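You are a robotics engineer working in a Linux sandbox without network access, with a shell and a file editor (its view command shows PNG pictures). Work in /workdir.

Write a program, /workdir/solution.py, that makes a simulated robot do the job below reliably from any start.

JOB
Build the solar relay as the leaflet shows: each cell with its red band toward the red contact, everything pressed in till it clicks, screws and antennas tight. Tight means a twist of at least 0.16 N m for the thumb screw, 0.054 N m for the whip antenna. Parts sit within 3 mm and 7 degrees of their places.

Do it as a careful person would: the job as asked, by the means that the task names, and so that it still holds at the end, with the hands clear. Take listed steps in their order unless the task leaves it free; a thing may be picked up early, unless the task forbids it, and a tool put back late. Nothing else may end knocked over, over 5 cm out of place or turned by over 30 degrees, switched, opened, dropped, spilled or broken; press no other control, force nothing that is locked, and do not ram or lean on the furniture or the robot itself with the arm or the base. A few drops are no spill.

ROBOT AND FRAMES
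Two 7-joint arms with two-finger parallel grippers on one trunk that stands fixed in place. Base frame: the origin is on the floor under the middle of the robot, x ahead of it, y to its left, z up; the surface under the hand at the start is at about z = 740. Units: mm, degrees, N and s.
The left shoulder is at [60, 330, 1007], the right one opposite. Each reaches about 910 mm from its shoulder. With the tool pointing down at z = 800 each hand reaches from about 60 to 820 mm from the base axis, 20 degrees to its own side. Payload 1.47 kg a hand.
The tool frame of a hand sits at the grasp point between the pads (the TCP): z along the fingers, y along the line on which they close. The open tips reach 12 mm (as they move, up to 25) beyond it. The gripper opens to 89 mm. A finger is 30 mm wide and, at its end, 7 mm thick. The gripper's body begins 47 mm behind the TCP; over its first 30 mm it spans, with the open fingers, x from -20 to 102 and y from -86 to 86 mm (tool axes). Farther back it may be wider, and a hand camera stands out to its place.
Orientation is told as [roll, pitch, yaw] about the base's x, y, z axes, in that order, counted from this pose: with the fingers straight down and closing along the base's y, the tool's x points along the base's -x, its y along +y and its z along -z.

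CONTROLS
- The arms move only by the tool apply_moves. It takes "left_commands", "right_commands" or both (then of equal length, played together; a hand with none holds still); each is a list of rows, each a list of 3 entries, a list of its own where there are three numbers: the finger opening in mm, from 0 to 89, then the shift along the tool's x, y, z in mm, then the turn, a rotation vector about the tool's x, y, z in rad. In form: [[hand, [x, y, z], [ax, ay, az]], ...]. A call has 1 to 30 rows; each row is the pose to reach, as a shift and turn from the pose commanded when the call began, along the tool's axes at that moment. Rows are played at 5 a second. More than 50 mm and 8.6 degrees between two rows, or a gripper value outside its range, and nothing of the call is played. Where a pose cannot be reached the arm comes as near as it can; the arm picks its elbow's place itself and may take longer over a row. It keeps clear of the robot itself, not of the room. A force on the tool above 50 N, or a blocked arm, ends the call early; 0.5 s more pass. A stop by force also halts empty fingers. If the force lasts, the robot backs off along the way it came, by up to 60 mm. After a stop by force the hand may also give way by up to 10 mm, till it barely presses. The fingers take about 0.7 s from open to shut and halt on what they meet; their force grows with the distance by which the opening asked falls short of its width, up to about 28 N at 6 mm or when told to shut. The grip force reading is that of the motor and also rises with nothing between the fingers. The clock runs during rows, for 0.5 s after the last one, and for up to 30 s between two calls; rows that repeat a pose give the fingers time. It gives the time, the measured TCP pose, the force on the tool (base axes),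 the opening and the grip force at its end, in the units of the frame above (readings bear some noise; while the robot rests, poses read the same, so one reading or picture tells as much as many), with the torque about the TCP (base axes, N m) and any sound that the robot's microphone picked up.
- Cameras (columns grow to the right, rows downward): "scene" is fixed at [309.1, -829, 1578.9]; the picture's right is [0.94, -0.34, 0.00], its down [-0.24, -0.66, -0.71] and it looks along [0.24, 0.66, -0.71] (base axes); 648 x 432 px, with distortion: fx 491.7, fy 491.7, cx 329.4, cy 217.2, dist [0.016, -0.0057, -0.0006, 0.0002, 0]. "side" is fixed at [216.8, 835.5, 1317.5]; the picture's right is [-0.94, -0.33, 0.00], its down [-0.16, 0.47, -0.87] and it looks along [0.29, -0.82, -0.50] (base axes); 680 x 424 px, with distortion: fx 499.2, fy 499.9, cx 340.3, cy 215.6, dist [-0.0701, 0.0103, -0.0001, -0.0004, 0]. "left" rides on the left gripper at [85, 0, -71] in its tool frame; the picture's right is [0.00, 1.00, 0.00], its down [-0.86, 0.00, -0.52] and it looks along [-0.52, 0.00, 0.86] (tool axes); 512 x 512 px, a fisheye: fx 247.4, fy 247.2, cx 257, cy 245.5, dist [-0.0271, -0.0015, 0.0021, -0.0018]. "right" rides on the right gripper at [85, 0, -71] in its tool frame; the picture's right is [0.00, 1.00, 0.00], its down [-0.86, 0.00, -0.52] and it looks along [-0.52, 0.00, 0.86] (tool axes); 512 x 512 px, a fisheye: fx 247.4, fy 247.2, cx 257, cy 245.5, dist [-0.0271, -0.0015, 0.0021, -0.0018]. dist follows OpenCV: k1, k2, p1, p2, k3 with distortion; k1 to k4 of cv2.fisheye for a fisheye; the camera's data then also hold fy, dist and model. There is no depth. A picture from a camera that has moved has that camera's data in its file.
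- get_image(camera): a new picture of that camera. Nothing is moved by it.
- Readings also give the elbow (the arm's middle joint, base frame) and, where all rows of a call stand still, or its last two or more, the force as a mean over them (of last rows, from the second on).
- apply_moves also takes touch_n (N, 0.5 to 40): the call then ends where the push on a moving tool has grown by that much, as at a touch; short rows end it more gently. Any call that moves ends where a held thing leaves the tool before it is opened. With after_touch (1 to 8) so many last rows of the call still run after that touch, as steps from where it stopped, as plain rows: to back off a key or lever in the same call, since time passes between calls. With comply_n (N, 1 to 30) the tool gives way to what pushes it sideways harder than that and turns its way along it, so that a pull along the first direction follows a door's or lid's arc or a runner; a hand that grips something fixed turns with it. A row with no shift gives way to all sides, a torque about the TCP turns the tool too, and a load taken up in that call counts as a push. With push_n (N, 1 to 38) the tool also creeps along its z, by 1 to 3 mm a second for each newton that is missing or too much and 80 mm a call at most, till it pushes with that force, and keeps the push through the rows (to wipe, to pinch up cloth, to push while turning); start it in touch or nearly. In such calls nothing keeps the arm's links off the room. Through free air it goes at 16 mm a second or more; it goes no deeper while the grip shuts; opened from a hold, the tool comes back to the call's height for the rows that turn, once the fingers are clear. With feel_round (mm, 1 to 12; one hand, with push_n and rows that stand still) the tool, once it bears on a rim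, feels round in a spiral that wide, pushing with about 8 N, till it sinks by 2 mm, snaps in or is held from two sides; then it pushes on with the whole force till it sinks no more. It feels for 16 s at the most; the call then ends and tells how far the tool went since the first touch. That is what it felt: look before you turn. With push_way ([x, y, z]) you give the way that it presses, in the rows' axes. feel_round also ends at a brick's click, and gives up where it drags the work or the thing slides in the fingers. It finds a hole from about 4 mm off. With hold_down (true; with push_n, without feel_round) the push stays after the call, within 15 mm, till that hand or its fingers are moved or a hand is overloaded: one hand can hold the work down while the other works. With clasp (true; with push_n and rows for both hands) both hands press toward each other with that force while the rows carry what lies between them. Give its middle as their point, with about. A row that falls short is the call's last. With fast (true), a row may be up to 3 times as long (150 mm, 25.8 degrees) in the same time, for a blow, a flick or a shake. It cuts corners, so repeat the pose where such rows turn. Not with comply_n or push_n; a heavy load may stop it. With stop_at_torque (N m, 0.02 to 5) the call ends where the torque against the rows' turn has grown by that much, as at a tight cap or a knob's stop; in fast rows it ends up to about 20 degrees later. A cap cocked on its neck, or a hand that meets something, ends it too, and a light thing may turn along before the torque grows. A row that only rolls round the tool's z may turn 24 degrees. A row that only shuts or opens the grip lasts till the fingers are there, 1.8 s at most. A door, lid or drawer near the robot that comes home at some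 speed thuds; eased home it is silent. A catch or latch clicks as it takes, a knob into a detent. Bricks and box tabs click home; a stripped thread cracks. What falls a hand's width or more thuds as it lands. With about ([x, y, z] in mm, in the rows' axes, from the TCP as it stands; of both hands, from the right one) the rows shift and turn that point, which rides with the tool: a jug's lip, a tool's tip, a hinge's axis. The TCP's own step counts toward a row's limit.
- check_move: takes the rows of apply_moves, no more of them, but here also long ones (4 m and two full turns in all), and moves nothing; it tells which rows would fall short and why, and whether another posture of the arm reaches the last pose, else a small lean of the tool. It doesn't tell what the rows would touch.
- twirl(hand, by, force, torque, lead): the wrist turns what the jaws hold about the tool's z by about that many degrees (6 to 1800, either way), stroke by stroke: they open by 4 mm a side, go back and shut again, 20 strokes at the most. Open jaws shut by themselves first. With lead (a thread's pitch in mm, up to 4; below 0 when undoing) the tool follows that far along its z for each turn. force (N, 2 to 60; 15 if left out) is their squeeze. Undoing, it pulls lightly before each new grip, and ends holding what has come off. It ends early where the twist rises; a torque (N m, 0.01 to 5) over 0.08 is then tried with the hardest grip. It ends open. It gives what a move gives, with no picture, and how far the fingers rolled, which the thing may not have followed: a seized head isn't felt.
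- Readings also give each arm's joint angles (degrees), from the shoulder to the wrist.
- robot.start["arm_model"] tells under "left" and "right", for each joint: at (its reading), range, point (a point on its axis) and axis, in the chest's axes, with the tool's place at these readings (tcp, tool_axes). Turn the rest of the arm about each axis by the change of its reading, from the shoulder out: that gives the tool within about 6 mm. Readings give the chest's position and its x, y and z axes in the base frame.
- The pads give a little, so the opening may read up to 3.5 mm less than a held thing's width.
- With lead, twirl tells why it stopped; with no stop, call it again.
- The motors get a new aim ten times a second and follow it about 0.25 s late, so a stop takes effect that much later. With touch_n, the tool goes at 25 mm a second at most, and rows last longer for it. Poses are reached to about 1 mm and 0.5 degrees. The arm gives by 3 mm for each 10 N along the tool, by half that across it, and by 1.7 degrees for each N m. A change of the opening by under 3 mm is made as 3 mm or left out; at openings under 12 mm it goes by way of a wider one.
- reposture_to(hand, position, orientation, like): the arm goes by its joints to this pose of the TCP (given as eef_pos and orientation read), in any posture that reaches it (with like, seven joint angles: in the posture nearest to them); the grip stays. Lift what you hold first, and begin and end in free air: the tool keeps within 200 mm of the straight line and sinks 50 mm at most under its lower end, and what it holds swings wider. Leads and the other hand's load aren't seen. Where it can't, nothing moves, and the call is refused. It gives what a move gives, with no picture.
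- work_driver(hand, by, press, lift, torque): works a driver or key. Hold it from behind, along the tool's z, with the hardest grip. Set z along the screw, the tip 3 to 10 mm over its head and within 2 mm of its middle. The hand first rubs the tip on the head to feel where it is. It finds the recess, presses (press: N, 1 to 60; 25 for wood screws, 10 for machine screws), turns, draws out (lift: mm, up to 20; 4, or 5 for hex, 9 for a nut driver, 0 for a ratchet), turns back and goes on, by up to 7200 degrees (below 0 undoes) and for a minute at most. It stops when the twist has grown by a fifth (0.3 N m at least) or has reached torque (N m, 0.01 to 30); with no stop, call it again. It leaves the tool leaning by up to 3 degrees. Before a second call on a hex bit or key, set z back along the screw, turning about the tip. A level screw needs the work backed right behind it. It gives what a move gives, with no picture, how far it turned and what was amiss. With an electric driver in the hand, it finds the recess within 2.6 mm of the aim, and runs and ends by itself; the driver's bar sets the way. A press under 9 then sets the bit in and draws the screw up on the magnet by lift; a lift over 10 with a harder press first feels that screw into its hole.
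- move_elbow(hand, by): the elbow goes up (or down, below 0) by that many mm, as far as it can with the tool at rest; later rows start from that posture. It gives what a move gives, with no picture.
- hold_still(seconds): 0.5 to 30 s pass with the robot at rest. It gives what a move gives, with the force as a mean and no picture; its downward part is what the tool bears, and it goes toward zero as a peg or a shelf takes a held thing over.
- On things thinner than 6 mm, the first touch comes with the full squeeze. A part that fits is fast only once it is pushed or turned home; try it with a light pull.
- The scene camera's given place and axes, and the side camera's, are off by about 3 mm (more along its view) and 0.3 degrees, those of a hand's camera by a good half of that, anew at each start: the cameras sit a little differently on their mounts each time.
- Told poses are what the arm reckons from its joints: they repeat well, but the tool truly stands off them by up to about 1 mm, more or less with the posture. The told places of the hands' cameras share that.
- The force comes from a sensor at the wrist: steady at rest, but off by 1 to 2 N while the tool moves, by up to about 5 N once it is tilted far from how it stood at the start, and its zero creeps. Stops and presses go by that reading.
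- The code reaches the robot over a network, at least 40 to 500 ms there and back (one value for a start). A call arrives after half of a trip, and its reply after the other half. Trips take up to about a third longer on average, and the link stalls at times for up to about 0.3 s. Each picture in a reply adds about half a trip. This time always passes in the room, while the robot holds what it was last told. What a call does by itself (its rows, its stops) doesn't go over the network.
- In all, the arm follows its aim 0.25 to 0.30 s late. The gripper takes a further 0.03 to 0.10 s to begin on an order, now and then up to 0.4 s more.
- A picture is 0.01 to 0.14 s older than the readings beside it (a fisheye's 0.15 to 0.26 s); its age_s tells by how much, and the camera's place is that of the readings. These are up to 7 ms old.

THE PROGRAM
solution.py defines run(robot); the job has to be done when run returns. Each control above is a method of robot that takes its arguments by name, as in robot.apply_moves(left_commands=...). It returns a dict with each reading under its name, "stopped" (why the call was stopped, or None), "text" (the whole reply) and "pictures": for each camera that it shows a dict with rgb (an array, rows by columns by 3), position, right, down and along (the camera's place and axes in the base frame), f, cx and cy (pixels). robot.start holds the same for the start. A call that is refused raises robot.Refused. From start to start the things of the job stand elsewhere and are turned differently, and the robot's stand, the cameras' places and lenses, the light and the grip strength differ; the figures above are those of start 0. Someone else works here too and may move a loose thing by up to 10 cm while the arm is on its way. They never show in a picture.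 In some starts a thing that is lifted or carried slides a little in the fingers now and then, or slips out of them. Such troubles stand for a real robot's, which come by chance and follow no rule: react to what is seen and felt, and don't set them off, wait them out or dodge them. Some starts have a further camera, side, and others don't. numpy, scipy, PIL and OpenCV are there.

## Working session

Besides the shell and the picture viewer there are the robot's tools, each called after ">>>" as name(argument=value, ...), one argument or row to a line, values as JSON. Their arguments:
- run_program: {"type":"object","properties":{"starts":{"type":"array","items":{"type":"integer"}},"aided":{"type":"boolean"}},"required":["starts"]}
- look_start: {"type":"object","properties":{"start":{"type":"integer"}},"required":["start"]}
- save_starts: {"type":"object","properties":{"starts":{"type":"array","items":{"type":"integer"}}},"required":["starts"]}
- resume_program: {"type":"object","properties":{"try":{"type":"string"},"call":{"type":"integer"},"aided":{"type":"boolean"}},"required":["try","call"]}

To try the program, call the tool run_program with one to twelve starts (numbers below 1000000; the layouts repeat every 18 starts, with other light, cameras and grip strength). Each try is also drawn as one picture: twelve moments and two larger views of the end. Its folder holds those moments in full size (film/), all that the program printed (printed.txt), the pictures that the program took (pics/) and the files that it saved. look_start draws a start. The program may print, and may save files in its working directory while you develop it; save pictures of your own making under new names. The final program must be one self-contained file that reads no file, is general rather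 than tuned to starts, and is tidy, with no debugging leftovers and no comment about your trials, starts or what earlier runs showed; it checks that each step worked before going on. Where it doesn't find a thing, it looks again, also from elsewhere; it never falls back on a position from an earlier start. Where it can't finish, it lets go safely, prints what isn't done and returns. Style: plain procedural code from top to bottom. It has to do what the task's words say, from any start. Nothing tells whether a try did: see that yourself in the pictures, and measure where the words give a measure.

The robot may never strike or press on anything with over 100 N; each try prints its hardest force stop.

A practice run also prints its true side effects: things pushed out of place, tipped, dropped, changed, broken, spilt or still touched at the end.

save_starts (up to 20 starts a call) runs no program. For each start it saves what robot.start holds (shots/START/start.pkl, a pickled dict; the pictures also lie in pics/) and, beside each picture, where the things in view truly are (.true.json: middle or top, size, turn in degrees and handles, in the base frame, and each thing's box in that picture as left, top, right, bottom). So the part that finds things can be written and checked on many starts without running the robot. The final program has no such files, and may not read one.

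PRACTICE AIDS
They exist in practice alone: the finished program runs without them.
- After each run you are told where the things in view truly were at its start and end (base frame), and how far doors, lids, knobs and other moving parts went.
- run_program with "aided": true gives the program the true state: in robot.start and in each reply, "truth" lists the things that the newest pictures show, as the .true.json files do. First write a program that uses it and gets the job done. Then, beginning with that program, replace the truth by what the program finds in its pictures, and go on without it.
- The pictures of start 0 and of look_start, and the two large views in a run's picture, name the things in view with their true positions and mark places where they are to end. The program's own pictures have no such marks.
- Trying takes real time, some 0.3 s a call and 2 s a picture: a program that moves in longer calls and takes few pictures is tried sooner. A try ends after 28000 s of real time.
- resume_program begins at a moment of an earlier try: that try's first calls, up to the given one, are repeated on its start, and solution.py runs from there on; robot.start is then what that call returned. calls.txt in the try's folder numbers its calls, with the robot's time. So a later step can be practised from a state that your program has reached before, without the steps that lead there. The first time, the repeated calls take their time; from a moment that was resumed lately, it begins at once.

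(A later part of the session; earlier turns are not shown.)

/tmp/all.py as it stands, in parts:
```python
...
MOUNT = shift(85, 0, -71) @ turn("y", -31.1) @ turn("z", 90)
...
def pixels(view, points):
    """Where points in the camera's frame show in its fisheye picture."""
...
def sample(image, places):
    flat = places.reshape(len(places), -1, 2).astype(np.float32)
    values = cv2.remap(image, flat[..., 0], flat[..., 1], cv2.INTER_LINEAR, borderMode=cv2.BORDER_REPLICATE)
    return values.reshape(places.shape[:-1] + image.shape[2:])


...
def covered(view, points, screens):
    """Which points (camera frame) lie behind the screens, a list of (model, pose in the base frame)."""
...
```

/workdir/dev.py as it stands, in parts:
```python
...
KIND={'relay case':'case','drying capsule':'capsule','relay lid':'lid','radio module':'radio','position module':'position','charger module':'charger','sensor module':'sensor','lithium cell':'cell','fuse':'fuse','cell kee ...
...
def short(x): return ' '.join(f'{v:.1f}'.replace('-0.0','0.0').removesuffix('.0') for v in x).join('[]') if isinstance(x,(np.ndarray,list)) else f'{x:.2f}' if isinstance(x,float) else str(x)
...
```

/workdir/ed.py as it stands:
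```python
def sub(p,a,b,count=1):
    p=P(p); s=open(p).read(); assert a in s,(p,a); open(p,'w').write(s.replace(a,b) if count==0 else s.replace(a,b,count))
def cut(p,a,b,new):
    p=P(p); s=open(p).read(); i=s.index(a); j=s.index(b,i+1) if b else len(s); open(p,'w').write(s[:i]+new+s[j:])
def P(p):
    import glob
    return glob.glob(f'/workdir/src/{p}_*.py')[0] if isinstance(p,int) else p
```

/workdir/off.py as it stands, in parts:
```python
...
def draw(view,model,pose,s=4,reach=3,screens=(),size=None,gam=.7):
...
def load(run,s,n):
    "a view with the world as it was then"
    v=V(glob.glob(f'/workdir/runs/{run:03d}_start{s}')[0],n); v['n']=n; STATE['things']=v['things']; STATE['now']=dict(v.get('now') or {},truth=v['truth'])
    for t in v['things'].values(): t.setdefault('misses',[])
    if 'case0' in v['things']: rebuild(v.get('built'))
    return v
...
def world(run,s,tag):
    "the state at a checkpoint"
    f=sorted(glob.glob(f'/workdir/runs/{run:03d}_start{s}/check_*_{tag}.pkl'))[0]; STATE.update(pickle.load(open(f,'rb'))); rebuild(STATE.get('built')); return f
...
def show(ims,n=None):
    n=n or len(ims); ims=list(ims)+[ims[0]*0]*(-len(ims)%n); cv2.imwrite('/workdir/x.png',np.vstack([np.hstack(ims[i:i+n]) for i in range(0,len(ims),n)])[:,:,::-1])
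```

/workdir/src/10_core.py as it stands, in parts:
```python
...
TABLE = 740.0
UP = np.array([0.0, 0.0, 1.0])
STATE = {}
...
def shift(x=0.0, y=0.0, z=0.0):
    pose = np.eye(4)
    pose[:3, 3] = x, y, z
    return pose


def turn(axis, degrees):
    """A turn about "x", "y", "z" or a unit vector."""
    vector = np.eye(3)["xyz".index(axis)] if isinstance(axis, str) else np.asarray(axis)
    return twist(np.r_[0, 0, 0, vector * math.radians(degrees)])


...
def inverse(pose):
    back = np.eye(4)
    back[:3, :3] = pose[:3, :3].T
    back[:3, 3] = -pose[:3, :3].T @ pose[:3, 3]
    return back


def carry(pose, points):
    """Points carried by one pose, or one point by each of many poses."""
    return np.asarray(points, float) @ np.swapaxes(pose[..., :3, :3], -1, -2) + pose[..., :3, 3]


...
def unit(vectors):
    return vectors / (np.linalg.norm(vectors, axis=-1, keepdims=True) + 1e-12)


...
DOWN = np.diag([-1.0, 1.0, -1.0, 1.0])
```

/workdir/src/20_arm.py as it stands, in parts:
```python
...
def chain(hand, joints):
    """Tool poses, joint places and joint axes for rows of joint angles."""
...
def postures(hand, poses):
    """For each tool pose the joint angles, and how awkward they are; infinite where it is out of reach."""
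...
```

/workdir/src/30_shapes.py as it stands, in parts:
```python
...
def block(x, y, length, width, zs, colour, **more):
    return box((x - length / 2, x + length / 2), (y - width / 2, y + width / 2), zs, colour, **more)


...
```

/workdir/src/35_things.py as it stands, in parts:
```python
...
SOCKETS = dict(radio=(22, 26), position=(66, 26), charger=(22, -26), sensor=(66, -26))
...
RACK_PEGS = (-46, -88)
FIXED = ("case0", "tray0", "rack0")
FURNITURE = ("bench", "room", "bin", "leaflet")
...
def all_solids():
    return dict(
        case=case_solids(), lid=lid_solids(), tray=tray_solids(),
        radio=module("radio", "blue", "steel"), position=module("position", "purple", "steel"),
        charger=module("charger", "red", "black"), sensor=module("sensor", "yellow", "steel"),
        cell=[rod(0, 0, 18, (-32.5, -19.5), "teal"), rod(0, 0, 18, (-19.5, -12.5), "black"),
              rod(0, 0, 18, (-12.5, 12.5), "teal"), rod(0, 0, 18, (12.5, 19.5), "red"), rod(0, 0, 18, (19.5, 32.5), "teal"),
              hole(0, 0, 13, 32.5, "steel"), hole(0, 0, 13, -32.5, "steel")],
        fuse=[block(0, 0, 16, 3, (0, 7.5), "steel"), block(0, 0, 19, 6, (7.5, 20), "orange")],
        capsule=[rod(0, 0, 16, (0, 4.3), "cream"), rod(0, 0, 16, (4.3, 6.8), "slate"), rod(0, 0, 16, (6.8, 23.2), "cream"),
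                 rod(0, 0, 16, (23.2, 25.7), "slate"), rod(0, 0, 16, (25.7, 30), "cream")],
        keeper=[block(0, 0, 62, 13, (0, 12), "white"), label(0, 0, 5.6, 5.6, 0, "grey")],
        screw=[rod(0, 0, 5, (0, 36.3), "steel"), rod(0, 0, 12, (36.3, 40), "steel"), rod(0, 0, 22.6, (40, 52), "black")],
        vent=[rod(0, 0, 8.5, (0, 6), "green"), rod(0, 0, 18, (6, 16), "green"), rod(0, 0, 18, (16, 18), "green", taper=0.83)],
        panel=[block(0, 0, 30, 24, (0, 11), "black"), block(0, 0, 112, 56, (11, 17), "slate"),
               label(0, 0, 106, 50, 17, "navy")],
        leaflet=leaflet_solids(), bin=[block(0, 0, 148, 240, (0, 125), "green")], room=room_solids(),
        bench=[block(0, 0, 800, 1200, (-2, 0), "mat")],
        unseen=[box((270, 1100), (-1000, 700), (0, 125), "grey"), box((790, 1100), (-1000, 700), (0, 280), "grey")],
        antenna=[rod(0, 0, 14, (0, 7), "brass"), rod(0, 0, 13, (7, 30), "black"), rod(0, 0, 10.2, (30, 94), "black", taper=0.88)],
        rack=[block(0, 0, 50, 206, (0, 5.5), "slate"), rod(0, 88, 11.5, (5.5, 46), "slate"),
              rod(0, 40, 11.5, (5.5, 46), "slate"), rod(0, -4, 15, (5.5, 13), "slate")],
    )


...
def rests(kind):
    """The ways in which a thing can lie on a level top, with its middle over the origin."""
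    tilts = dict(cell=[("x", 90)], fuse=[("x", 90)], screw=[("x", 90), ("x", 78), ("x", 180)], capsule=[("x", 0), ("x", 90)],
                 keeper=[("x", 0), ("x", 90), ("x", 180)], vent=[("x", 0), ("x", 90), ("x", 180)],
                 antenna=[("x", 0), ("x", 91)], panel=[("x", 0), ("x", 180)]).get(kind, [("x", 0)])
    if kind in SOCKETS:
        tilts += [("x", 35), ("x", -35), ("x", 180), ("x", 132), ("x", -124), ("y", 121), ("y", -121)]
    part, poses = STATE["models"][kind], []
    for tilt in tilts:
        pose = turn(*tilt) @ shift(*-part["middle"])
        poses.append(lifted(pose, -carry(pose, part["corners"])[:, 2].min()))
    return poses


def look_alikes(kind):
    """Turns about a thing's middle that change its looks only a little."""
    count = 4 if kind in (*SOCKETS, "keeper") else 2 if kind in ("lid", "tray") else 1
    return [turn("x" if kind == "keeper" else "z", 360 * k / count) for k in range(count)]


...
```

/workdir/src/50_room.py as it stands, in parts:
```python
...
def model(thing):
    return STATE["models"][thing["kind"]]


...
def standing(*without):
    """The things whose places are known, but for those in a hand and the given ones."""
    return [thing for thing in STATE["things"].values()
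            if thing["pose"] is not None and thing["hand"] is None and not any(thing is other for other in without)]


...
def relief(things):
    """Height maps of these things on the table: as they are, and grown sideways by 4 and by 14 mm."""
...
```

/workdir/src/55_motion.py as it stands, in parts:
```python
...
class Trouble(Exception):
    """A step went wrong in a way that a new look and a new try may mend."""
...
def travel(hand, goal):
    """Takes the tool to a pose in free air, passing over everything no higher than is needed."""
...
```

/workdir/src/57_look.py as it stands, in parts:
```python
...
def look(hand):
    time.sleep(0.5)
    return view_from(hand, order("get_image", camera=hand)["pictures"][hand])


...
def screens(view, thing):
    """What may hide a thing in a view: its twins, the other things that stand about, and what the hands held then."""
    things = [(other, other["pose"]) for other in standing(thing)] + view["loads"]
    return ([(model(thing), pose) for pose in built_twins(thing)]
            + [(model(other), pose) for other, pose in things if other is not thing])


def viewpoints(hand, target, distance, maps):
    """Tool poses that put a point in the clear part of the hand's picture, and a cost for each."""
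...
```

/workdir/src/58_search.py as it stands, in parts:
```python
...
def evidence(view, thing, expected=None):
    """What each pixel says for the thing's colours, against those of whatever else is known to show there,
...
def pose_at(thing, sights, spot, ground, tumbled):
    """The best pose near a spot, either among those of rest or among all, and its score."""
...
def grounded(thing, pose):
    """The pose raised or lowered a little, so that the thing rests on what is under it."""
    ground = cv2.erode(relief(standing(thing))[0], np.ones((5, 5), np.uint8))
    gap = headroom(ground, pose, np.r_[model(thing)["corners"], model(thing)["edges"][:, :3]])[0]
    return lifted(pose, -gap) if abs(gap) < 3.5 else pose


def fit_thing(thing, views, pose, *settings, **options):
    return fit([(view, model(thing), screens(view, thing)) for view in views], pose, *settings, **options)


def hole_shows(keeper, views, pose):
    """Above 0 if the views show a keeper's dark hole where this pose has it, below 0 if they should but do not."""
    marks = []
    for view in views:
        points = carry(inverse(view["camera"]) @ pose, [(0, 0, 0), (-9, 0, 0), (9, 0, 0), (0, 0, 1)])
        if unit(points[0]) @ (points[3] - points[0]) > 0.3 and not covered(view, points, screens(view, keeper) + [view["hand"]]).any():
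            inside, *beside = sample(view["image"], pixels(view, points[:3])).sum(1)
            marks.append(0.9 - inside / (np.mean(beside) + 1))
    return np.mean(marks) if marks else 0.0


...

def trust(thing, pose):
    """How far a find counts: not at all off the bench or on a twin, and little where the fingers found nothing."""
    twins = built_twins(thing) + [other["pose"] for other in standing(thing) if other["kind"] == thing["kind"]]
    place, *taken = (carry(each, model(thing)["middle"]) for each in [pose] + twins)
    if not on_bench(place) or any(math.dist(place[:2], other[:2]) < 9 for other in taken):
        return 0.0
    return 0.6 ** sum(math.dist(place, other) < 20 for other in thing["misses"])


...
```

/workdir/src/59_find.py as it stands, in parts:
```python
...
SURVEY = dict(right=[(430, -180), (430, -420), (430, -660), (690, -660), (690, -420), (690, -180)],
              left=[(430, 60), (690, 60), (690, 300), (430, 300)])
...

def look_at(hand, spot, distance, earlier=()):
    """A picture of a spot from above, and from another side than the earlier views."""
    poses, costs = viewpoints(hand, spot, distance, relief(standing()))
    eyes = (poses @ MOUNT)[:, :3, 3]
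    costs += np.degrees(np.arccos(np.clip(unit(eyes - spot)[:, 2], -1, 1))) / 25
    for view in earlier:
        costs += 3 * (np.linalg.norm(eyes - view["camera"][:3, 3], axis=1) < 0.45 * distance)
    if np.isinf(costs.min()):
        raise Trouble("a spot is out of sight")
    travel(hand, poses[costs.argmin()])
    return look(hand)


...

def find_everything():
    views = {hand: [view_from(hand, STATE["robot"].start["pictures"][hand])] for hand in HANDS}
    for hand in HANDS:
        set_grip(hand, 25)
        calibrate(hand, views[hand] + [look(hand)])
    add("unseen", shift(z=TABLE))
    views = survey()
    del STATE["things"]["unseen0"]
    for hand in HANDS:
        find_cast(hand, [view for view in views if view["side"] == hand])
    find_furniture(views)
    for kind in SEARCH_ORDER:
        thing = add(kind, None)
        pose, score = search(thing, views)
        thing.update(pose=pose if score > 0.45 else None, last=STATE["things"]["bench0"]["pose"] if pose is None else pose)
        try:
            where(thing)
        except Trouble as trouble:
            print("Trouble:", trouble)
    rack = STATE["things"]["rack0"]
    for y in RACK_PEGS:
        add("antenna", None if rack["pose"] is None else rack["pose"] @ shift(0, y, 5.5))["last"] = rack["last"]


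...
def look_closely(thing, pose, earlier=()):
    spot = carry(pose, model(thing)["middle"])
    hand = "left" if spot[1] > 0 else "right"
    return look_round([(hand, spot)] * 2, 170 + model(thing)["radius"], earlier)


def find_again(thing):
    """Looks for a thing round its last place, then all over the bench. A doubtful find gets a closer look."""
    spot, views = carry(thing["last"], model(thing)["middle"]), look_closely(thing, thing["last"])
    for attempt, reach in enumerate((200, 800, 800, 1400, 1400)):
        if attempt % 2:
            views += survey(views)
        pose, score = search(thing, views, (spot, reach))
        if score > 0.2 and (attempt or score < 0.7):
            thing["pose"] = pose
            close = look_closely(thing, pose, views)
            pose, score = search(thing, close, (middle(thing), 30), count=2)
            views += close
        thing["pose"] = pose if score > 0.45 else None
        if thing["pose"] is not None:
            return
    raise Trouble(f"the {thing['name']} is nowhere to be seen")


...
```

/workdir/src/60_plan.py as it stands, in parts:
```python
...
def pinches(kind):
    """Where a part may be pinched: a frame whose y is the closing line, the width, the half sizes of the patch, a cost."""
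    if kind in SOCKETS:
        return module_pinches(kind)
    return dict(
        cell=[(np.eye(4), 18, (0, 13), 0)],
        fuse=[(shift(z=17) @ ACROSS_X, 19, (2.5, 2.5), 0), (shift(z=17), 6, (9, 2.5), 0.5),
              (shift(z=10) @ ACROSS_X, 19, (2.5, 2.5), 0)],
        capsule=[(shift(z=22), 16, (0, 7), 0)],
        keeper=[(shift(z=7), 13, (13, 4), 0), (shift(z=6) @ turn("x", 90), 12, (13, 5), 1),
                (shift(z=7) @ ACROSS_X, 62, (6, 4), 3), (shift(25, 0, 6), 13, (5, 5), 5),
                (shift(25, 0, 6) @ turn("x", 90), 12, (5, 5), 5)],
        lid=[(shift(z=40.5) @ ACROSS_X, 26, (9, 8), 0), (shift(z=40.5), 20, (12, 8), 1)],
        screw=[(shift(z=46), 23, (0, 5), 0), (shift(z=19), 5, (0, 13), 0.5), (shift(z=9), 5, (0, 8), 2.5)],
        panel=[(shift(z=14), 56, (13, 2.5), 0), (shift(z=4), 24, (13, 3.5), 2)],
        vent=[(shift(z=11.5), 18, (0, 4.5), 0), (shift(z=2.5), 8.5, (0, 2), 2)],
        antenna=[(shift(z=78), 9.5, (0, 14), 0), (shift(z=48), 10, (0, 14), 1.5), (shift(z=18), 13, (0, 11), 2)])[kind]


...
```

View /workdir/x.png

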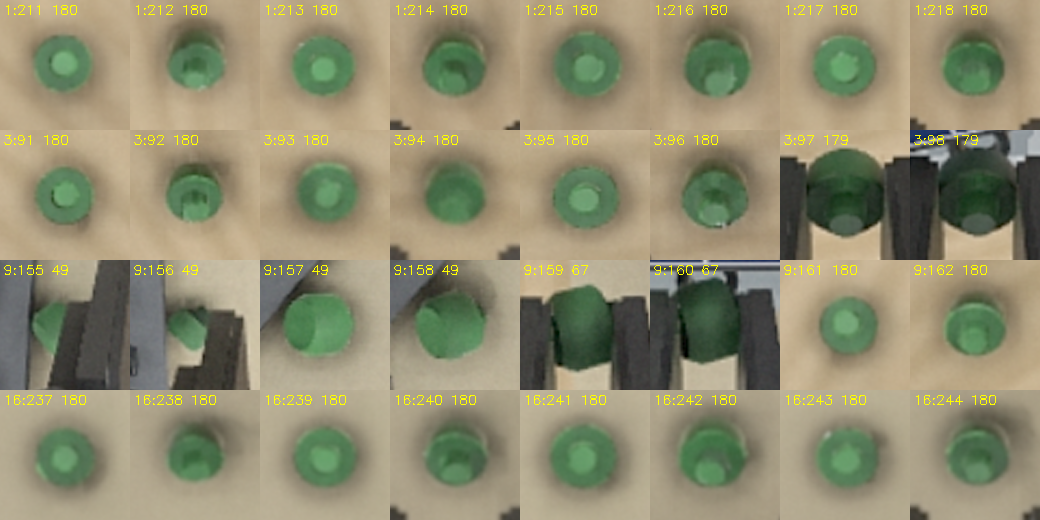

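```bash
cd /workdir && export OMP_NUM_THREADS=1 && rm -rf src_bak3 && cp -r src src_bak3 && cat > e.py <<'E'
from ed import *
cut(58,'def hole_shows','def trust','''def underside_shows(thing, views, pose):
    """Above 0 if the views show the hole or stem under a part where this pose has it; below 0 if they should but
    do not."""
    marks = []
    for view in views:
        seen = inverse(view["camera"]) @ pose
        points = carry(seen, UNDERSIDES[thing["kind"]])
        if unit(points[0]) @ seen[:3, 2] > 0.3 and not covered(view, points, screens(view, thing) + [view["hand"]]).any():
            greys = sample(view["image"], pixels(view, points)).sum(1) + 30
            marks.append(np.ptp(greys) / greys.mean() - (0.3 if thing["kind"] == "keeper" else 0.1))
    return np.mean(marks) if marks else 0.0


def way_up(thing, views, pose):
    """A keeper's or vent cap's pose, turned over to where its underside shows; else as it was known to lie."""
    centre, known = shift(*model(thing)["middle"]), UP if thing["pose"] is None else thing["pose"][:3, 2]
    rolls = range(0, 360, 90 if thing["kind"] == "keeper" else 180 if abs(pose[2, 2]) > 0.9 else 360)
    poses = [grounded(thing, pose @ centre @ turn("x", roll) @ inverse(centre)) for roll in rolls]
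    return max(poses, key=lambda rolled: underside_shows(thing, views, rolled) + 0.03 * rolled[:3, 2] @ known)


def sharpen(thing, views, pose, tilt):
    """Fits a pose and its look-alikes to the edges in the views; gives the one that they bear out best."""
    centre = shift(*model(thing)["middle"])
    leeway = [3, 3, 0.01, 0.01, 0.01, 6] if thing["name"] in FIXED else [3, 3, 1.5, tilt, tilt, 6]
    fits = [fit_thing(thing, views, pose @ centre @ double @ inverse(centre), leeway, (5, 3.5, 2.5, 1.5))
            for double in look_alikes(thing["kind"])]
    pose = max(fits, key=lambda fitted: fitted[1] + 0.02 * fitted[0][2, 2])[0]
    return way_up(thing, views, pose) if thing["kind"] in UNDERSIDES else pose


''')
sub(35,'''    count = 4 if kind in (*SOCKETS, "keeper") else 2 if kind in ("lid", "tray") else 1
    return [turn("x" if kind == "keeper" else "z", 360 * k / count) for k in range(count)]''','''    count = 4 if kind in SOCKETS else 2 if kind in ("lid", "tray") else 1
    return [turn("z", 360 * k / count) for k in range(count)]''')
sub(35,'FIXED = (','''UNDERSIDES = dict(keeper=[(x, 0, 0) for x in (0, -2, 2, -5.5, 5.5)],
                  vent=[(0, 0, 0), (-6, 0, 6), (6, 0, 6), (0, -6, 6), (0, 6, 6)])
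FIXED = (''')
sub(35,'vent=[("x", 0), ("x", 90), ("x", 180)]','vent=[("x", 0), ("x", 90), ("x", 180), ("x", 50)]')
sub(35,'block(0, 0, 30, 24, (0, 11), "black")','block(0, 0, 36, 30.7, (0, 11), "black")')
sub(60,'(shift(z=4), 24, (13, 3.5), 2)','(shift(z=4), 30.7, (13, 3.5), 2)')
cut(59,'def look_at','def find_everything','''def look_at(hand, spot, way, distance, earlier=()):
    """A picture of a spot from about this way, and from another side than the earlier views."""
    poses, costs = viewpoints(hand, spot, distance, relief(standing()))
    eyes = (poses @ MOUNT)[:, :3, 3]
    costs += np.degrees(np.arccos(np.clip(unit(eyes - spot) @ unit(way), -1, 1))) / (25 if way is UP else 10)
    for view in earlier if way is UP else ():
        costs += 3 * (np.linalg.norm(eyes - view["camera"][:3, 3], axis=1) < 0.45 * distance)
    if np.isinf(costs.min()):
        raise Trouble("a spot is out of sight")
    travel(hand, poses[costs.argmin()])
    return look(hand)


def look_round(stations, distance, earlier=()):
    """Pictures of all those spots that can be seen; a station is a hand, a spot and the way to look from."""
    views = []
    for hand, spot, way in stations:
        try:
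            views.append(look_at(hand, np.array([*spot[:2], TABLE]), way, distance, [*earlier, *views]))
        except Trouble as trouble:
            print(trouble)
    return views


def survey(earlier=()):
    return look_round([(hand, spot, UP) for hand, spots in SURVEY.items() for spot in spots], 300, earlier)


''')
sub(59,'''    spot = carry(pose, model(thing)["middle"])
    hand = "left" if spot[1] > 0 else "right"
    return look_round([(hand, spot)] * 2, 170 + model(thing)["radius"], earlier)
''','''    """Two near views of a thing at a pose; of a keeper from both sides, where its hole may be."""
    spot, across = carry(pose, model(thing)["middle"]), np.cross(pose[:3, 0], UP)
    hand = "left" if spot[1] > 0 else "right"
    ways = (UP + 0.8 * across, UP - 0.8 * across) if thing["kind"] == "keeper" else (UP, UP)
    return look_round([(hand, spot, way) for way in ways], 170 + model(thing)["radius"], earlier)
''')
sub(59,'(attempt or score < 0.7):','(attempt or score < 0.7 or thing["kind"] in UNDERSIDES):')
E
python e.py && cat > t12.py <<'E'
from off import *
import re
def replay(run,s,kind,limit):
    L=open(f'runs/{run:03d}_start{s}/printed.txt').read()
    hits=[(int(n),name) for n,name in re.findall(r'search #(\d+) (%s\d)'%kind,L)]
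    out=[]
    for n,name in hits[:limit]:
        try: vs=[load(run,s,k) for k in (n-1,n)]
        except Exception as e: continue
        th=STATE['things'].get(name)
        if th is None: continue
        P=th['pose'] if th['pose'] is not None else th.get('last')
        if P is None: continue
        c=carry(P,model(th)['middle']); T=[t for t in vs[1]['truth'] if KIND.get(t['name'])==kind]
        if not T: continue
        t=min(T,key=lambda t:np.linalg.norm(c-t['centre']))
        for v in vs: v['loads']=[]
        Q,sc=old_search(th,vs,(np.array(t['centre']),25),count=1)
        if Q is None: continue
        ce=shift(*model(th)['middle']); Ps=[grounded(th,Q@ce@turn('x',r)@inverse(ce)) for r in range(0,360,90 if kind=='keeper' else 180)]
        out.append(f"{n}:t{t['tilt']}→{Q[2,2]:.0f}"+short(np.array([10*underside_shows(th,vs,p) for p in Ps])))
    print(run,s,*out,flush=True)
kind=sys.argv[1]
for run,ss,limit in ((30,(1,2,3,4,9,16),9),(29,(17,18,19,21,22,27,34),4),(28,(5,7,8,13,14,15),4)):
    for s in ss: replay(run,s,kind,limit)
E
(python t12.py keeper > k.txt 2>&1 &); python t12.py vent 2>&1 | cut -c1-330; sleep 45; cut -c1-330 k.txt
```

```text
30 1 207:t0→-1[1.1 0] 212:t180→-1[3.2 0] 214:t180→-1[2.2 0] 216:t180→-1[3 0] 218:t180→-1[3.6 0]
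30 2
30 3 87:t0→-1[0.9 0] 92:t180→-1[1.7 0] 94:t180→-1[2.7 0] 96:t180→-1[2.5 0] 100:t180→-1[3.1 0] 102:t180→-1[3.1 0] 106:t180→-1[4.1 0] 108:t180→-1[3.4 0]
30 4
30 9 154:t0→-1[1.1 0] 156:t49→-1[4.6 0] 158:t49→-1[2.1 0] 162:t180→-1[2.6 0] 164:t180→-1[2.5 0] 166:t180→-1[2.4 0] 168:t180→-1[1.7 0]
30 16 233:t0→-1[2.1 0] 238:t180→-1[2.4 0] 240:t180→-1[2.6 0] 242:t180→-1[3.1 0] 244:t180→-1[2.8 0]
29 17 113:t0→-1[2.1 0]
29 18
29 19 103:t0→-1[1 0]
29 21
29 22
29 27 109:t0→-1[1 0]
29 34 103:t0→-1[1.3 0]
28 5 140:t0→-1[1.6 0]
28 7 103:t0→-1[1.2 0]
28 8 110:t0→-1[1.9 0]
28 13 105:t0→-1[1.8 0]
28 14 109:t0→1[0 0.5]
28 15 110:t0→1[0 0.3] 112:t0→-1[1.3 0]
30 1 56:t0→1[0 0 -2.9 0] 61:t90→0[10.1 -2.8 0 0] 63:t90→-0[0 -2.9 0 0] 65:t90→1[0 0 -2.9 0] 69:t90→0[7.7 0 0 -2.9] 71:t90→-0[0 -2.8 0 0] 73:t90→1[0 0 -2.8 0]
30 2 64:t0→1[0 0 -2.6 0] 69:t90→1[0 0 -2.9 -2.5] 71:t90→1[0 0 -2.9 0] 75:t90→-0[7 0 0 -2.8] 77:t90→-0[0 -2.8 0 0] 79:t90→1[0 0 -2.7 0] 83:t90→1[0 0 -2.8 -2.3]
30 3 60:t0→1[0 0 -2.9 0] 62:t0→1[0 -2.3 -2.7 0] 64:t0→1[0 -2.2 -2.9 0] 67:t0→1[0 0 -2.9 0] 72:t0→1[0 0 -2.8 0]
30 4 70:t0→1[0 0 -2.8 0] 75:t90→0[4.5 0 0 -2.8] 77:t90→-0[0 -2.8 0 0] 79:t90→1[0 0 -2.7 0] 83:t90→-0[7.5 0 0 -2.8] 85:t90→0[0 -2.9 0 0] 87:t90→1[0 0 -2.8 0]
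30 9 62:t0→1[0 0 -2.8 0] 67:t90→-0[3.3 0 0 -2.9] 69:t90→-0[0 -2.9 0 0] 71:t90→1[0 0 -2.8 0] 75:t90→-0[1.1 0 0 -2.8] 77:t90→1[0 0 -2.9 0] 81:t90→1[0 0 -2.8 -1]
30 16 72:t0→1[0 0 -2.7 0] 77:t90→1[0 0 -2.9 0] 79:t90→1[0 0 -2.7 0] 83:t90→0[3.4 -2.9 0 0] 85:t90→0[0 -2.9 0 0] 87:t90→1[0 0 -2.8 0] 91:t90→0[6 0 0 -2.8]
29 17 64:t0→1[0 0 -2.7 0] 67:t0→1[0 0 -2.9 0]
29 18
29 19 67:t0→1[0 -2.2 -2.7 0] 72:t0→1[0 0 -2.8 0]
29 21 94:t0→1[0 0 -2.9 0] 96:t0→0[0 0 0 -2.8]
29 22
29 27 69:t0→1[0 0 -2.8 0] 74:t0→1[0 0 -2.8 0]
29 34 65:t0→1[0 0 -2.7 0] 70:t0→1[0 0 -2.8 -2.7]
28 5 71:t0→1[0 0 -2.6 0] 76:t0→0[0 0 -1.9 -2.7]
28 7 64:t0→1[0 0 -2.9 0] 69:t0→1[0 0 -2.6 0]
28 8 67:t0→1[0 0 -2.4 0] 72:t0→1[0 0 -2.7 0]
28 13 63:t0→1[0 0 -2.8 0] 66:t0→1[0 0 -2.7 0]
28 14 67:t0→1[0 0 -2.9 0] 70:t0→1[0 0 -2.8 0]
28 15 69:t0→1[0 0 -2.7 0] 74:t0→0[0 -2.9 0 0]
```

```bash
cd /workdir && export OMP_NUM_THREADS=1 && cat > e.py <<'E'
from ed import *
sub(35,'vent=[(0, 0, 0), (-6, 0, 6), (6, 0, 6), (0, -6, 6), (0, 6, 6)])','vent=[(0, 0, 0), (-5.5, 0, 0), (5.5, 0, 0), (0, -5.5, 0), (0, 5.5, 0)])')
E
python e.py; for x in "029_start21 9[3-6]" "028_start5 7[56]" "028_start15 7[34]"; do set -- $x; grep -E "search #[0-9]+ keeper" runs/$1/printed.txt | cut -c1-110; done; python t12.py vent 2>&1 | cut -c1-250
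```

```text
   search #12 keeper0 1.55 [729.3 24.1 745.6] up [0 0 1] ERR [-0.7 0.1 -0.4] 0 tilt 0
   search #12 keeper1 1.42 [718.7 210.3 746] up [0 0 1] ERR [-1.3 0.3 0] 1 tilt 0
   search #94 keeper0 1.78 [-0.8 0.9 0 90.1 6.8 0.3] up [0 -1 0] ERR [-0.9 0.2 0] 90 tilt 0
   search #96 keeper0 1.80 [0.2 0 0 -89.7 -7.3 0.1] up [0 0 1] ERR [-0.7 0.2 0.5] 1 tilt 0
   search #98 keeper0 1.90 [0 0.2 0.6 0 0 -0.6] up [0 0 1] ERR [-0.7 0.5 0.7] 0 tilt 0
   search #103 keeper1 1.85 [0.7 -0.1 0.7 0.2 -0.2 -0.2] up [0 0 1] ERR [-0.6 0.2 0.8] 1 tilt 0
   search #105 keeper1 1.56 [573.4 -79.4 747] up [0 0 1] ERR [0.4 -0.4 1] 0 tilt 0
   search #107 keeper1 0.72 [0.4 -0.1 12.9 -24.2 3.8 -0.5] up [-0.4 0 0.9] ERR [37.8 25.5 13] 24 tilt 0
   search #109 keeper1 1.67 [536.8 -106 747] up [0 0 1] ERR [0.8 -1 1] 0 tilt 0
   search #111 keeper1 1.97 [0 1 0.7 0.1 -0.1 0.5] up [0 0 1] ERR [0.9 0 0.7] 1 tilt 0
   search #12 keeper0 1.66 [692.7 169.1 746.3] up [0 0 1] ERR [1.7 -1.9 0.3] 0 tilt 0
   search #12 keeper1 1.51 [412.1 -28.3 752.5] up [0.1 1 0.3] ERR [0.1 -0.3 6.5] 75 tilt 0
   search #71 keeper0 1.78 [-2 0.6 1.1 0.1 0 -0.2] up [0 0 1] ERR [-0.4 -1.2 1.2] 1 tilt 0
   search #76 keeper1 1.73 [-1 0 -5.9 -70 24.7 -7.5] up [0 0 1] ERR [-0.9 -0.3 0.1] 1 tilt 0
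   search #78 keeper1 1.83 [0.6 -0.7 0.5 0.1 0.2 0.3] up [0 0 1] ERR [-0.3 -1 0.5] 1 tilt 0
   search #12 keeper0 1.64 [607.1 214.2 746.8] up [0 0 1] ERR [0.1 -0.8 0.8] 0 tilt 0
   search #12 keeper1 1.58 [337.2 -101.3 746.5] up [0 1 0] ERR [-0.8 -0.3 0.5] 90 tilt 0
   search #69 keeper0 1.79 [0 1.1 1.9 0.1 -0.1 0] up [0 0 1] ERR [0.1 0.3 1.9] 0 tilt 0
   search #74 keeper1 1.86 [0.3 1.3 1 -6.4 -90.2 -0.2] up [0 0 1] ERR [-0.5 1 1.6] 0 tilt 0
   search #76 keeper1 1.84 [0.2 -1.7 2.3 -0.1 0 0] up [0 0 1] ERR [-0.3 -0.7 2.4] 0 tilt 0
30 1 207:t0→1[0 -0.3] 212:t180→-1[5 0] 214:t180→-1[4.6 0] 216:t180→-1[3.3 0] 218:t180→-1[2.6 0]
30 2
30 3 87:t0→1[0 -0.5] 92:t180→-1[3.5 0] 94:t180→-1[3.4 0] 96:t180→-1[4.9 0] 100:t180→-1[4.3 0] 102:t180→-1[3 0] 106:t180→-1[3.1 0] 108:t180→-1[5.5 0]
30 4
30 9 154:t0→1[0 -0.7] 156:t49→-1[3.1 0] 158:t49→-1[1.2 0] 162:t180→-1[4.5 0] 164:t180→-1[4.3 0] 166:t180→-1[3.9 0] 168:t180→-1[3.8 0]
30 16 233:t0→1[0 -0.7] 238:t180→-1[4.9 0] 240:t180→-1[3.9 0] 242:t180→-1[3.9 0] 244:t180→-1[3.4 0]
29 17 113:t0→1[0 -0.5]
29 18
29 19 103:t0→1[0 -0.2]
29 21
29 22
29 27 109:t0→1[0 -0.5]
29 34 103:t0→1[0 -0.6]
28 5 140:t0→1[0 -0.3]
28 7 103:t0→1[0 -0.3]
28 8 110:t0→1[0 -0.1]
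28 13 105:t0→1[0 -0.7]
28 14 109:t0→1[0 -0.6]
28 15 110:t0→1[0 -0.5] 112:t0→1[0 -0.8]
```

```bash
cd /workdir && export OMP_NUM_THREADS=1 && cat > e.py <<'E'
from ed import *
sub(58,'- (0.3 if thing["kind"] == "keeper" else 0.1))','- 0.25)')
E
python e.py; cat > t11.py <<'E'
from off import *
vs=[load(30,9,n) for n in (157,158)]; th=STATE['things']['vent0']; t=[t for t in vs[1]['truth'] if t['name']=='vent cap'][0]; print(t)
R=rests('vent'); ims=[]
sights=[evidence(v,th,th['pose']) for v in vs]; ground=cv2.erode(relief(standing(th))[0],np.ones((5,5),np.uint8))
old=rests
for r in R:
    rests=lambda k: [r]
    P,s=pose_at(th,sights,np.array(t['centre']),ground,False); Q,sup=fit_thing(th,vs,P,[3,3,1.5,.7,.7,6],(5,3.5,2.5,1.5))
    print(r[2,2].round(2),round(s,2),round(sup,2),short(carry(Q,model(th)['middle'])-t['centre']),underside_shows(th,vs,Q)); ims+=[draw(v,model(th),Q,size=200) for v in vs]
show(ims,4)
E
python t11.py
```

```text
{'name': 'vent cap', 'centre': [496.0, 95.0, 749.0], 'size': [19.0, 19.0, 18.0], 'yaw': -7.0, 'tilt': 49, 'foot_top_z': [733.0, 765.0]}
1.0 1.16 0.44 [2.2 0.1 -0.4] 0.0
0.0 1.16 0.44 [2.2 0.1 -0.4] 0.0
-1.0 1.16 0.44 [2.2 0.1 -0.4] 0.0
0.64 1.16 0.44 [2.2 0.1 -0.4] 0.0
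```

View /workdir/x.png

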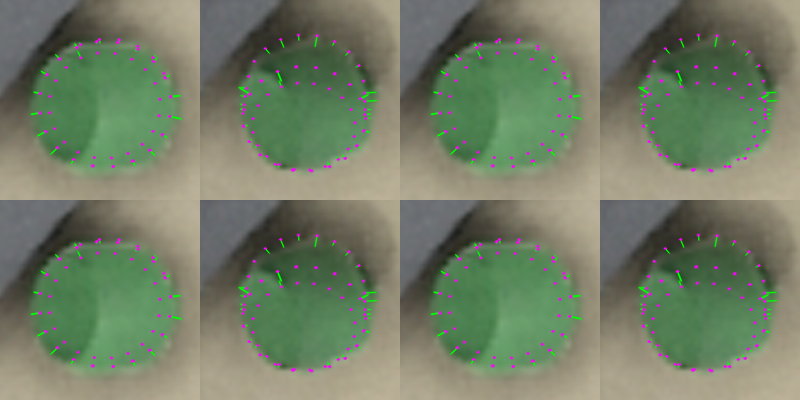

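```bash
cd /workdir && export OMP_NUM_THREADS=1 && sed -i 's/^    rests=lambda k: \[r\]/    off.rests=lambda k: [r]/; s/^from off import \*/from off import *; import off/' t11.py && python t11.py
```

```text
{'name': 'vent cap', 'centre': [496.0, 95.0, 749.0], 'size': [19.0, 19.0, 18.0], 'yaw': -7.0, 'tilt': 49, 'foot_top_z': [733.0, 765.0]}
1.0 1.17 0.46 [2.1 0 -0.4] 0.0
0.0 0.98 0.39 [2.6 0.3 -0.3] 0.37189406
-1.0 0.88 0.39 [1.9 0.6 2.1] 0.14731386
0.64 1.16 0.65 [0.6 -0.1 -0.4] 0.0
```

View /workdir/x.png

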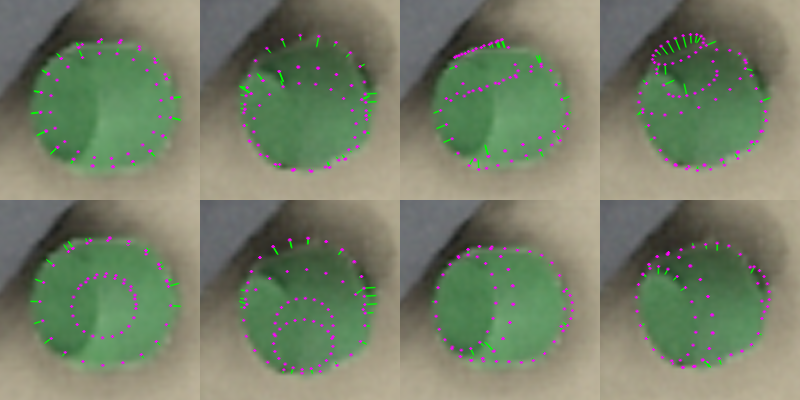

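```bash
cd /workdir && export OMP_NUM_THREADS=1 && cat > e.py <<'E'
from ed import *
sub(35,'''    count = 4 if kind in SOCKETS else''','''    if kind == "vent":
        return [np.eye(4)] + [turn("z", yaw) @ turn("x", 50) for yaw in range(0, 360, 30)]
    count = 4 if kind in SOCKETS else''')
sub(58,'fitted[1] + 0.02 * fitted[0][2, 2])[0]','fitted[1] + (0.2 if thing["kind"] == "vent" else 0.02) * abs(fitted[0][2, 2]))[0]')
E
python e.py; sed -i 's/{Q\[2,2\]:.0f}"+short.*/{Q[2,2]:.1f}")/' t12.py; python t12.py vent 2>&1 | cut -c1-250
```

```text
30 1 207:t0→1.0 212:t180→-1.0 214:t180→-1.0 216:t180→-1.0 218:t180→-1.0
30 2
30 3 87:t0→1.0 92:t180→-1.0 94:t180→-1.0 96:t180→-1.0 100:t180→-1.0 102:t180→-1.0 106:t180→-1.0 108:t180→-1.0
30 4
30 9 154:t0→1.0 156:t49→0.6 158:t49→0.6 162:t180→-1.0 164:t180→-1.0 166:t180→-1.0 168:t180→-1.0
30 16 233:t0→1.0 238:t180→-1.0 240:t180→-1.0 242:t180→-1.0 244:t180→-1.0
29 17 113:t0→1.0
29 18
29 19 103:t0→1.0
29 21
29 22
29 27 109:t0→1.0
29 34 103:t0→1.0
28 5 140:t0→1.0
28 7 103:t0→1.0
28 8 110:t0→1.0
28 13 105:t0→1.0
28 14 109:t0→1.0
28 15 110:t0→1.0 112:t0→1.0
```

```bash
cd /workdir && cat > e.py <<'E'
from ed import *
sub(58,'fitted[1] + (0.2 if thing["kind"] == "vent" else 0.02) * abs(fitted[0][2, 2]))[0]','fitted[1] + 0.2 * abs(fitted[0][2, 2]))[0]')
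E
python e.py; grep -c "other arm" runs/0[23]*/printed.txt | grep -v ':0'; for f in $(grep -l "other arm" runs/030*/printed.txt); do grep -v '^$' $f | grep -B7 -m1 "other arm" | cut -c1-230; done | head -40
```

```text
runs/030_start1/printed.txt:5
runs/030_start16/printed.txt:122
runs/030_start3/printed.txt:10
runs/030_start4/printed.txt:38
   press 26  [-0.5 1.1 2.7] F [0.8 -0.6 27.4] open 16.1 t 341.0
     >> apply_moves heard: snap
   press 33  [-0.4 1.4 -1] F [0.6 -1.9 35.2] open 16.1 t 343.4
   press 1  [0.3 0.5 -1.2] F [-2.1 2.2 4.8] open 16.1 t 345.8
   seen #36 ERR [-0.8 -0.5 1.3] 0 tilt 0
UPSET sensor 6
sensor0 right cost 20.4 lean 60 w 32 at [509.5 231.5 749.8] PASS t 349.1 call 160 cpu 102
     >> apply_moves right hand out of reach, approached as far as the arm can: row 3 (row 3: the arm would meet the other arm; short by 22.0 mm and 0.0 degrees)
   pass #35 [0.4 0.6 0.4 0 0 0] ERR [0.5 -0.6 -0.2] 140 tilt 128
   shut 31.9 [-0.3 -0.3 0.2] F [1.1 0.9 0.5] open 31.9 t 311.7
   hold #36 [0 0 -0.6 0 0 0] ERR [0.4 0 0.7] 179 tilt 121
   touch [0 0.5 3.7] F [0.1 0.2 0.4] open 31.9 t 326.1
UPSET done
   search #38 charger0 1.37 [358.6 294.2 750.8] up [-0.9 0 -0.5] ERR [-0.4 -0.8 -1.2] 180 tilt 121
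charger0 right cost 12.8 lean 49 w 6 at [358.6 294.2 752] PASS t 341.2 call 166 cpu 104
     >> apply_moves right hand out of reach, approached as far as the arm can: row 5 (row 5: the arm would meet the other arm; short by 3.0 mm and 0.0 degrees)
   touch [0.3 0.4 4.5] F [-0.3 0.5 0.2] open 27.9 t 363.4
   search #40 sensor0 1.79 [374.7 220 749.7] up [0 0 1] ERR [-0.3 0 -0.3] 1 tilt 0
sensor0 right cost 21.8 lean 60 w 32 at [374.7 220 749.8] PASS t 370.3 call 182 cpu 107
     REFUSED reposture_to was refused: it found no way there; nothing moved [92 18.1 0 107.3 -49.6 92.8 134.1] from [-36.6 -26.2 -1.2 136.5 -0.4 69.6 -17.5]
     REFUSED reposture_to was refused: it found no way there; nothing moved [92 18.1 0 107.3 -49.6 92.8 134.1] from [24.5 -4.2 2.5 122.1 -24.8 81 58.1]
     REFUSED reposture_to was refused: it found no way there; nothing moved [92 18.1 0 107.3 -49.6 92.8 134.1] from [55.5 6.9 4.2 114.8 -37.5 87 96.6]
     REFUSED reposture_to was refused: it found no way there; nothing moved [92 18.1 0 107.3 -49.6 92.8 134.1] from [72.5 12.6 3.6 111 -43.8 90.2 115.9]
     >> apply_moves right hand out of reach, approached as far as the arm can: row 2 (row 2: the arm would meet the other arm; short by 17.0 mm and 3.0 degrees)
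   pass #38 [0.9 0.7 1.6 0 0 0] ERR [-0.2 -1.5 1] 53 tilt 53
   shut 32.1 [0.7 0.3 0.3] F [-0.2 2 0.9] open 32.1 t 318.4
   hold #39 [0 0 0 0 0 0] ERR [1.4 0.4 1.9] 179 tilt 121
   touch [0.5 0 5.7] F [0.4 -0.1 -0.2] open 32.1 t 332.6
UPSET done
   search #41 sensor0 1.22 [361 -275.1 752.1] up [-0.8 0 -0.6] ERR [1 -0.1 1.1] 180 tilt 125
sensor0 left cost 12.3 lean 55 w 8 at [361 -275.1 751.5] PASS t 342.8 call 189 cpu 107
     >> apply_moves left hand out of reach, approached as far as the arm can: row 6 (row 6: the arm would meet the other arm; short by 6.0 mm and 0.0 degrees)
```

```bash
cd /workdir && export OMP_NUM_THREADS=1 && grep -h "REFUSED" runs/030_start{1,4,16}/printed.txt | sed 's/.*moved //; s/ from.*//' | sort | uniq -c | sort -rn | head; cat > t11.py <<'E'
from off import *
world(30,4,'step3')
np.set_printoptions(suppress=True,linewidth=200)
for j in ([92,18.1,0,107.3,-49.6,92.8,134.1],):
    P,pl,ax=chain('right',np.array([j],float)); print(P[0,:3,3].round(),P[0,:3,2].round(2),pl[0].round())
for park in ((330,540,1000,20),(200,620,1000,55),(150,640,1000,70)):
    P=shift(*park[:3])@turn('z',180+park[3])@DOWN; j,c=postures('left',[P]); print(j.round(),c,chain('left',j)[1][0,[3,5]].round().tolist(),(P@MOUNT)[:3,3].round())
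E
python t11.py; head -c 600 runs/030_start4/calls.txt
```

```text
     18 [86.5 24 1.2 102.4 -56.2 65.3 117.6]
      8 [87.3 14.2 1.8 111 -55.1 67.1 117.3]
      8 [87.3 14.2 1.8 111 -55 67.2 117.2]
      8 [84.8 43.7 0 85.2 -58.5 61.6 118.3]
      6 [87.6 25.6 0.6 104.9 -59.6 65.8 123.2]
      6 [86.5 24.3 1.2 102 -56 65.7 117.6]
      6 [86.5 24.3 1.2 101.9 -56 65.7 117.6]
      6 [86.5 24.2 1.2 102.2 -56.1 65.5 117.6]
      6 [86.5 24.1 1.2 102.3 -56.2 65.4 117.6]
      6 [86.5 24 1.2 102.5 -56.3 65.3 117.6]
[236.  99. 965.] [ 0.77 -0.39 -0.5 ] [[  60. -330. 1007.]
 [  60. -330. 1007.]
 [  57. -239. 1286.]
 [  55. -189. 1269.]
 [  44.  135. 1134.]
 [  44.  135. 1134.]
 [ 120.  158. 1040.]]
[[-38. -26.   0. 137.  -0.  70. -18.]] [0.05126215] [[-5.0, 279.0, 1293.0], [270.0, 493.0, 1247.0]] [ 410.  569. 1071.]
[[-64. -30.   0. 140.  -0.  71.  -9.]] [0.18065785] [[16.0, 237.0, 1286.0], [167.0, 552.0, 1247.0]] [ 249.  690. 1071.]
[[-74. -30.   0. 139.  -0.  71.  -4.]] [0.17386807] [[32.0, 232.0, 1287.0], [129.0, 567.0, 1247.0]] [ 179.  720. 1071.]
1 5.5 s apply_moves
2 6.1 s get_image
3 7.6 s apply_moves
4 8.2 s get_image
5 12.3 s reposture_to
6 14.7 s reposture_to
7 15.3 s get_image
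8 17.2 s reposture_to
9 17.8 s get_image
10 19.9 s reposture_to
11 20.5 s get_image
12 23.3 s reposture_to
13 23.9 s get_image
14 25.2 s reposture_to
15 25.8 s get_image
16 27.3 s reposture_to
17 27.9 s get_image
18 31.3 s reposture_to
19 33.8 s reposture_to
20 34.4 s get_image
21 36.1 s reposture_to
22 36.6 s get_image
23 38.8 s reposture_to
24 39.4 s get_image
25 42.4 s reposture_to
26 43.0 s get_image
27 73.8 s apply_moves
28 75.7 s reposture_to
29 76.2 
```

```bash
cd /workdir && export OMP_NUM_THREADS=1 && cat > t11.py <<'E'
from off import *
np.set_printoptions(suppress=True,linewidth=200)
rows=[]
for d in sorted(glob.glob('runs/02[89]_start*'))+sorted(glob.glob('runs/030_start*')):
    for f in sorted(glob.glob(d+'/view*.pkl'))[12::2]:
        v=pickle.load(open(f,'rb')); h=v['side']; STATE['arms']=v['extra']['arms']; j=np.array([v['now'][h+'_joint angles']])
        w=chain(h,j)[1][0,5]*[1,1 if h=='right' else -1,1]
        rows.append([int(d[5:8]),abs(j[0,0])*np.sign(w[1]+330),*w,np.hypot(w[0]-60,w[1]-330)])
rows=np.array(rows); 
for m in (rows[:,0]<30,rows[:,0]==30):
    r=rows[m]; print(len(r)); print(r[np.argsort(r[:,5])[:8]].round()); print(r[np.argsort(-r[:,1])[:4]].round())
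E
python t11.py
```

```text
891
[[  29.   68.  243.  126. 1052.  275.]
 [  29.   64.  309.  189. 1091.  286.]
 [  28.   63.  335.  224. 1115.  294.]
 [  28.   65.  337.  230. 1109.  294.]
 [  28.   62.  340.  220. 1058.  301.]
 [  29.   64.  330.  190. 1107.  304.]
 [  29.   60.  304.  144. 1069.  307.]
 [  29.   63.  291.  120. 1089.  312.]]
[[  29.   68.  243.  126. 1052.  275.]
 [  28.   65.  337.  230. 1109.  294.]
 [  29.   64.  309.  189. 1091.  286.]
 [  29.   64.  330.  190. 1107.  304.]]
575
[[  30.   43.  187.  239. 1120.  156.]
 [  30.   63.  209.  194. 1061.  202.]
 [  30.   62.  218.  195. 1037.  208.]
 [  30.   70.  237.  198. 1039.  221.]
 [  30.   81.  127.  114.  994.  226.]
 [  30.   81.  127.  114.  994.  226.]
 [  30.   81.  127.  113.  994.  227.]
 [  30.   81.  126.  113.  995.  227.]]
[[  30.   91.   49.   81. 1119.  250.]
 [  30.   91.   49.   80. 1121.  250.]
 [  30.   88.   58.   74. 1148.  256.]
 [  30.   88.   56.   72. 1168.  258.]]
```

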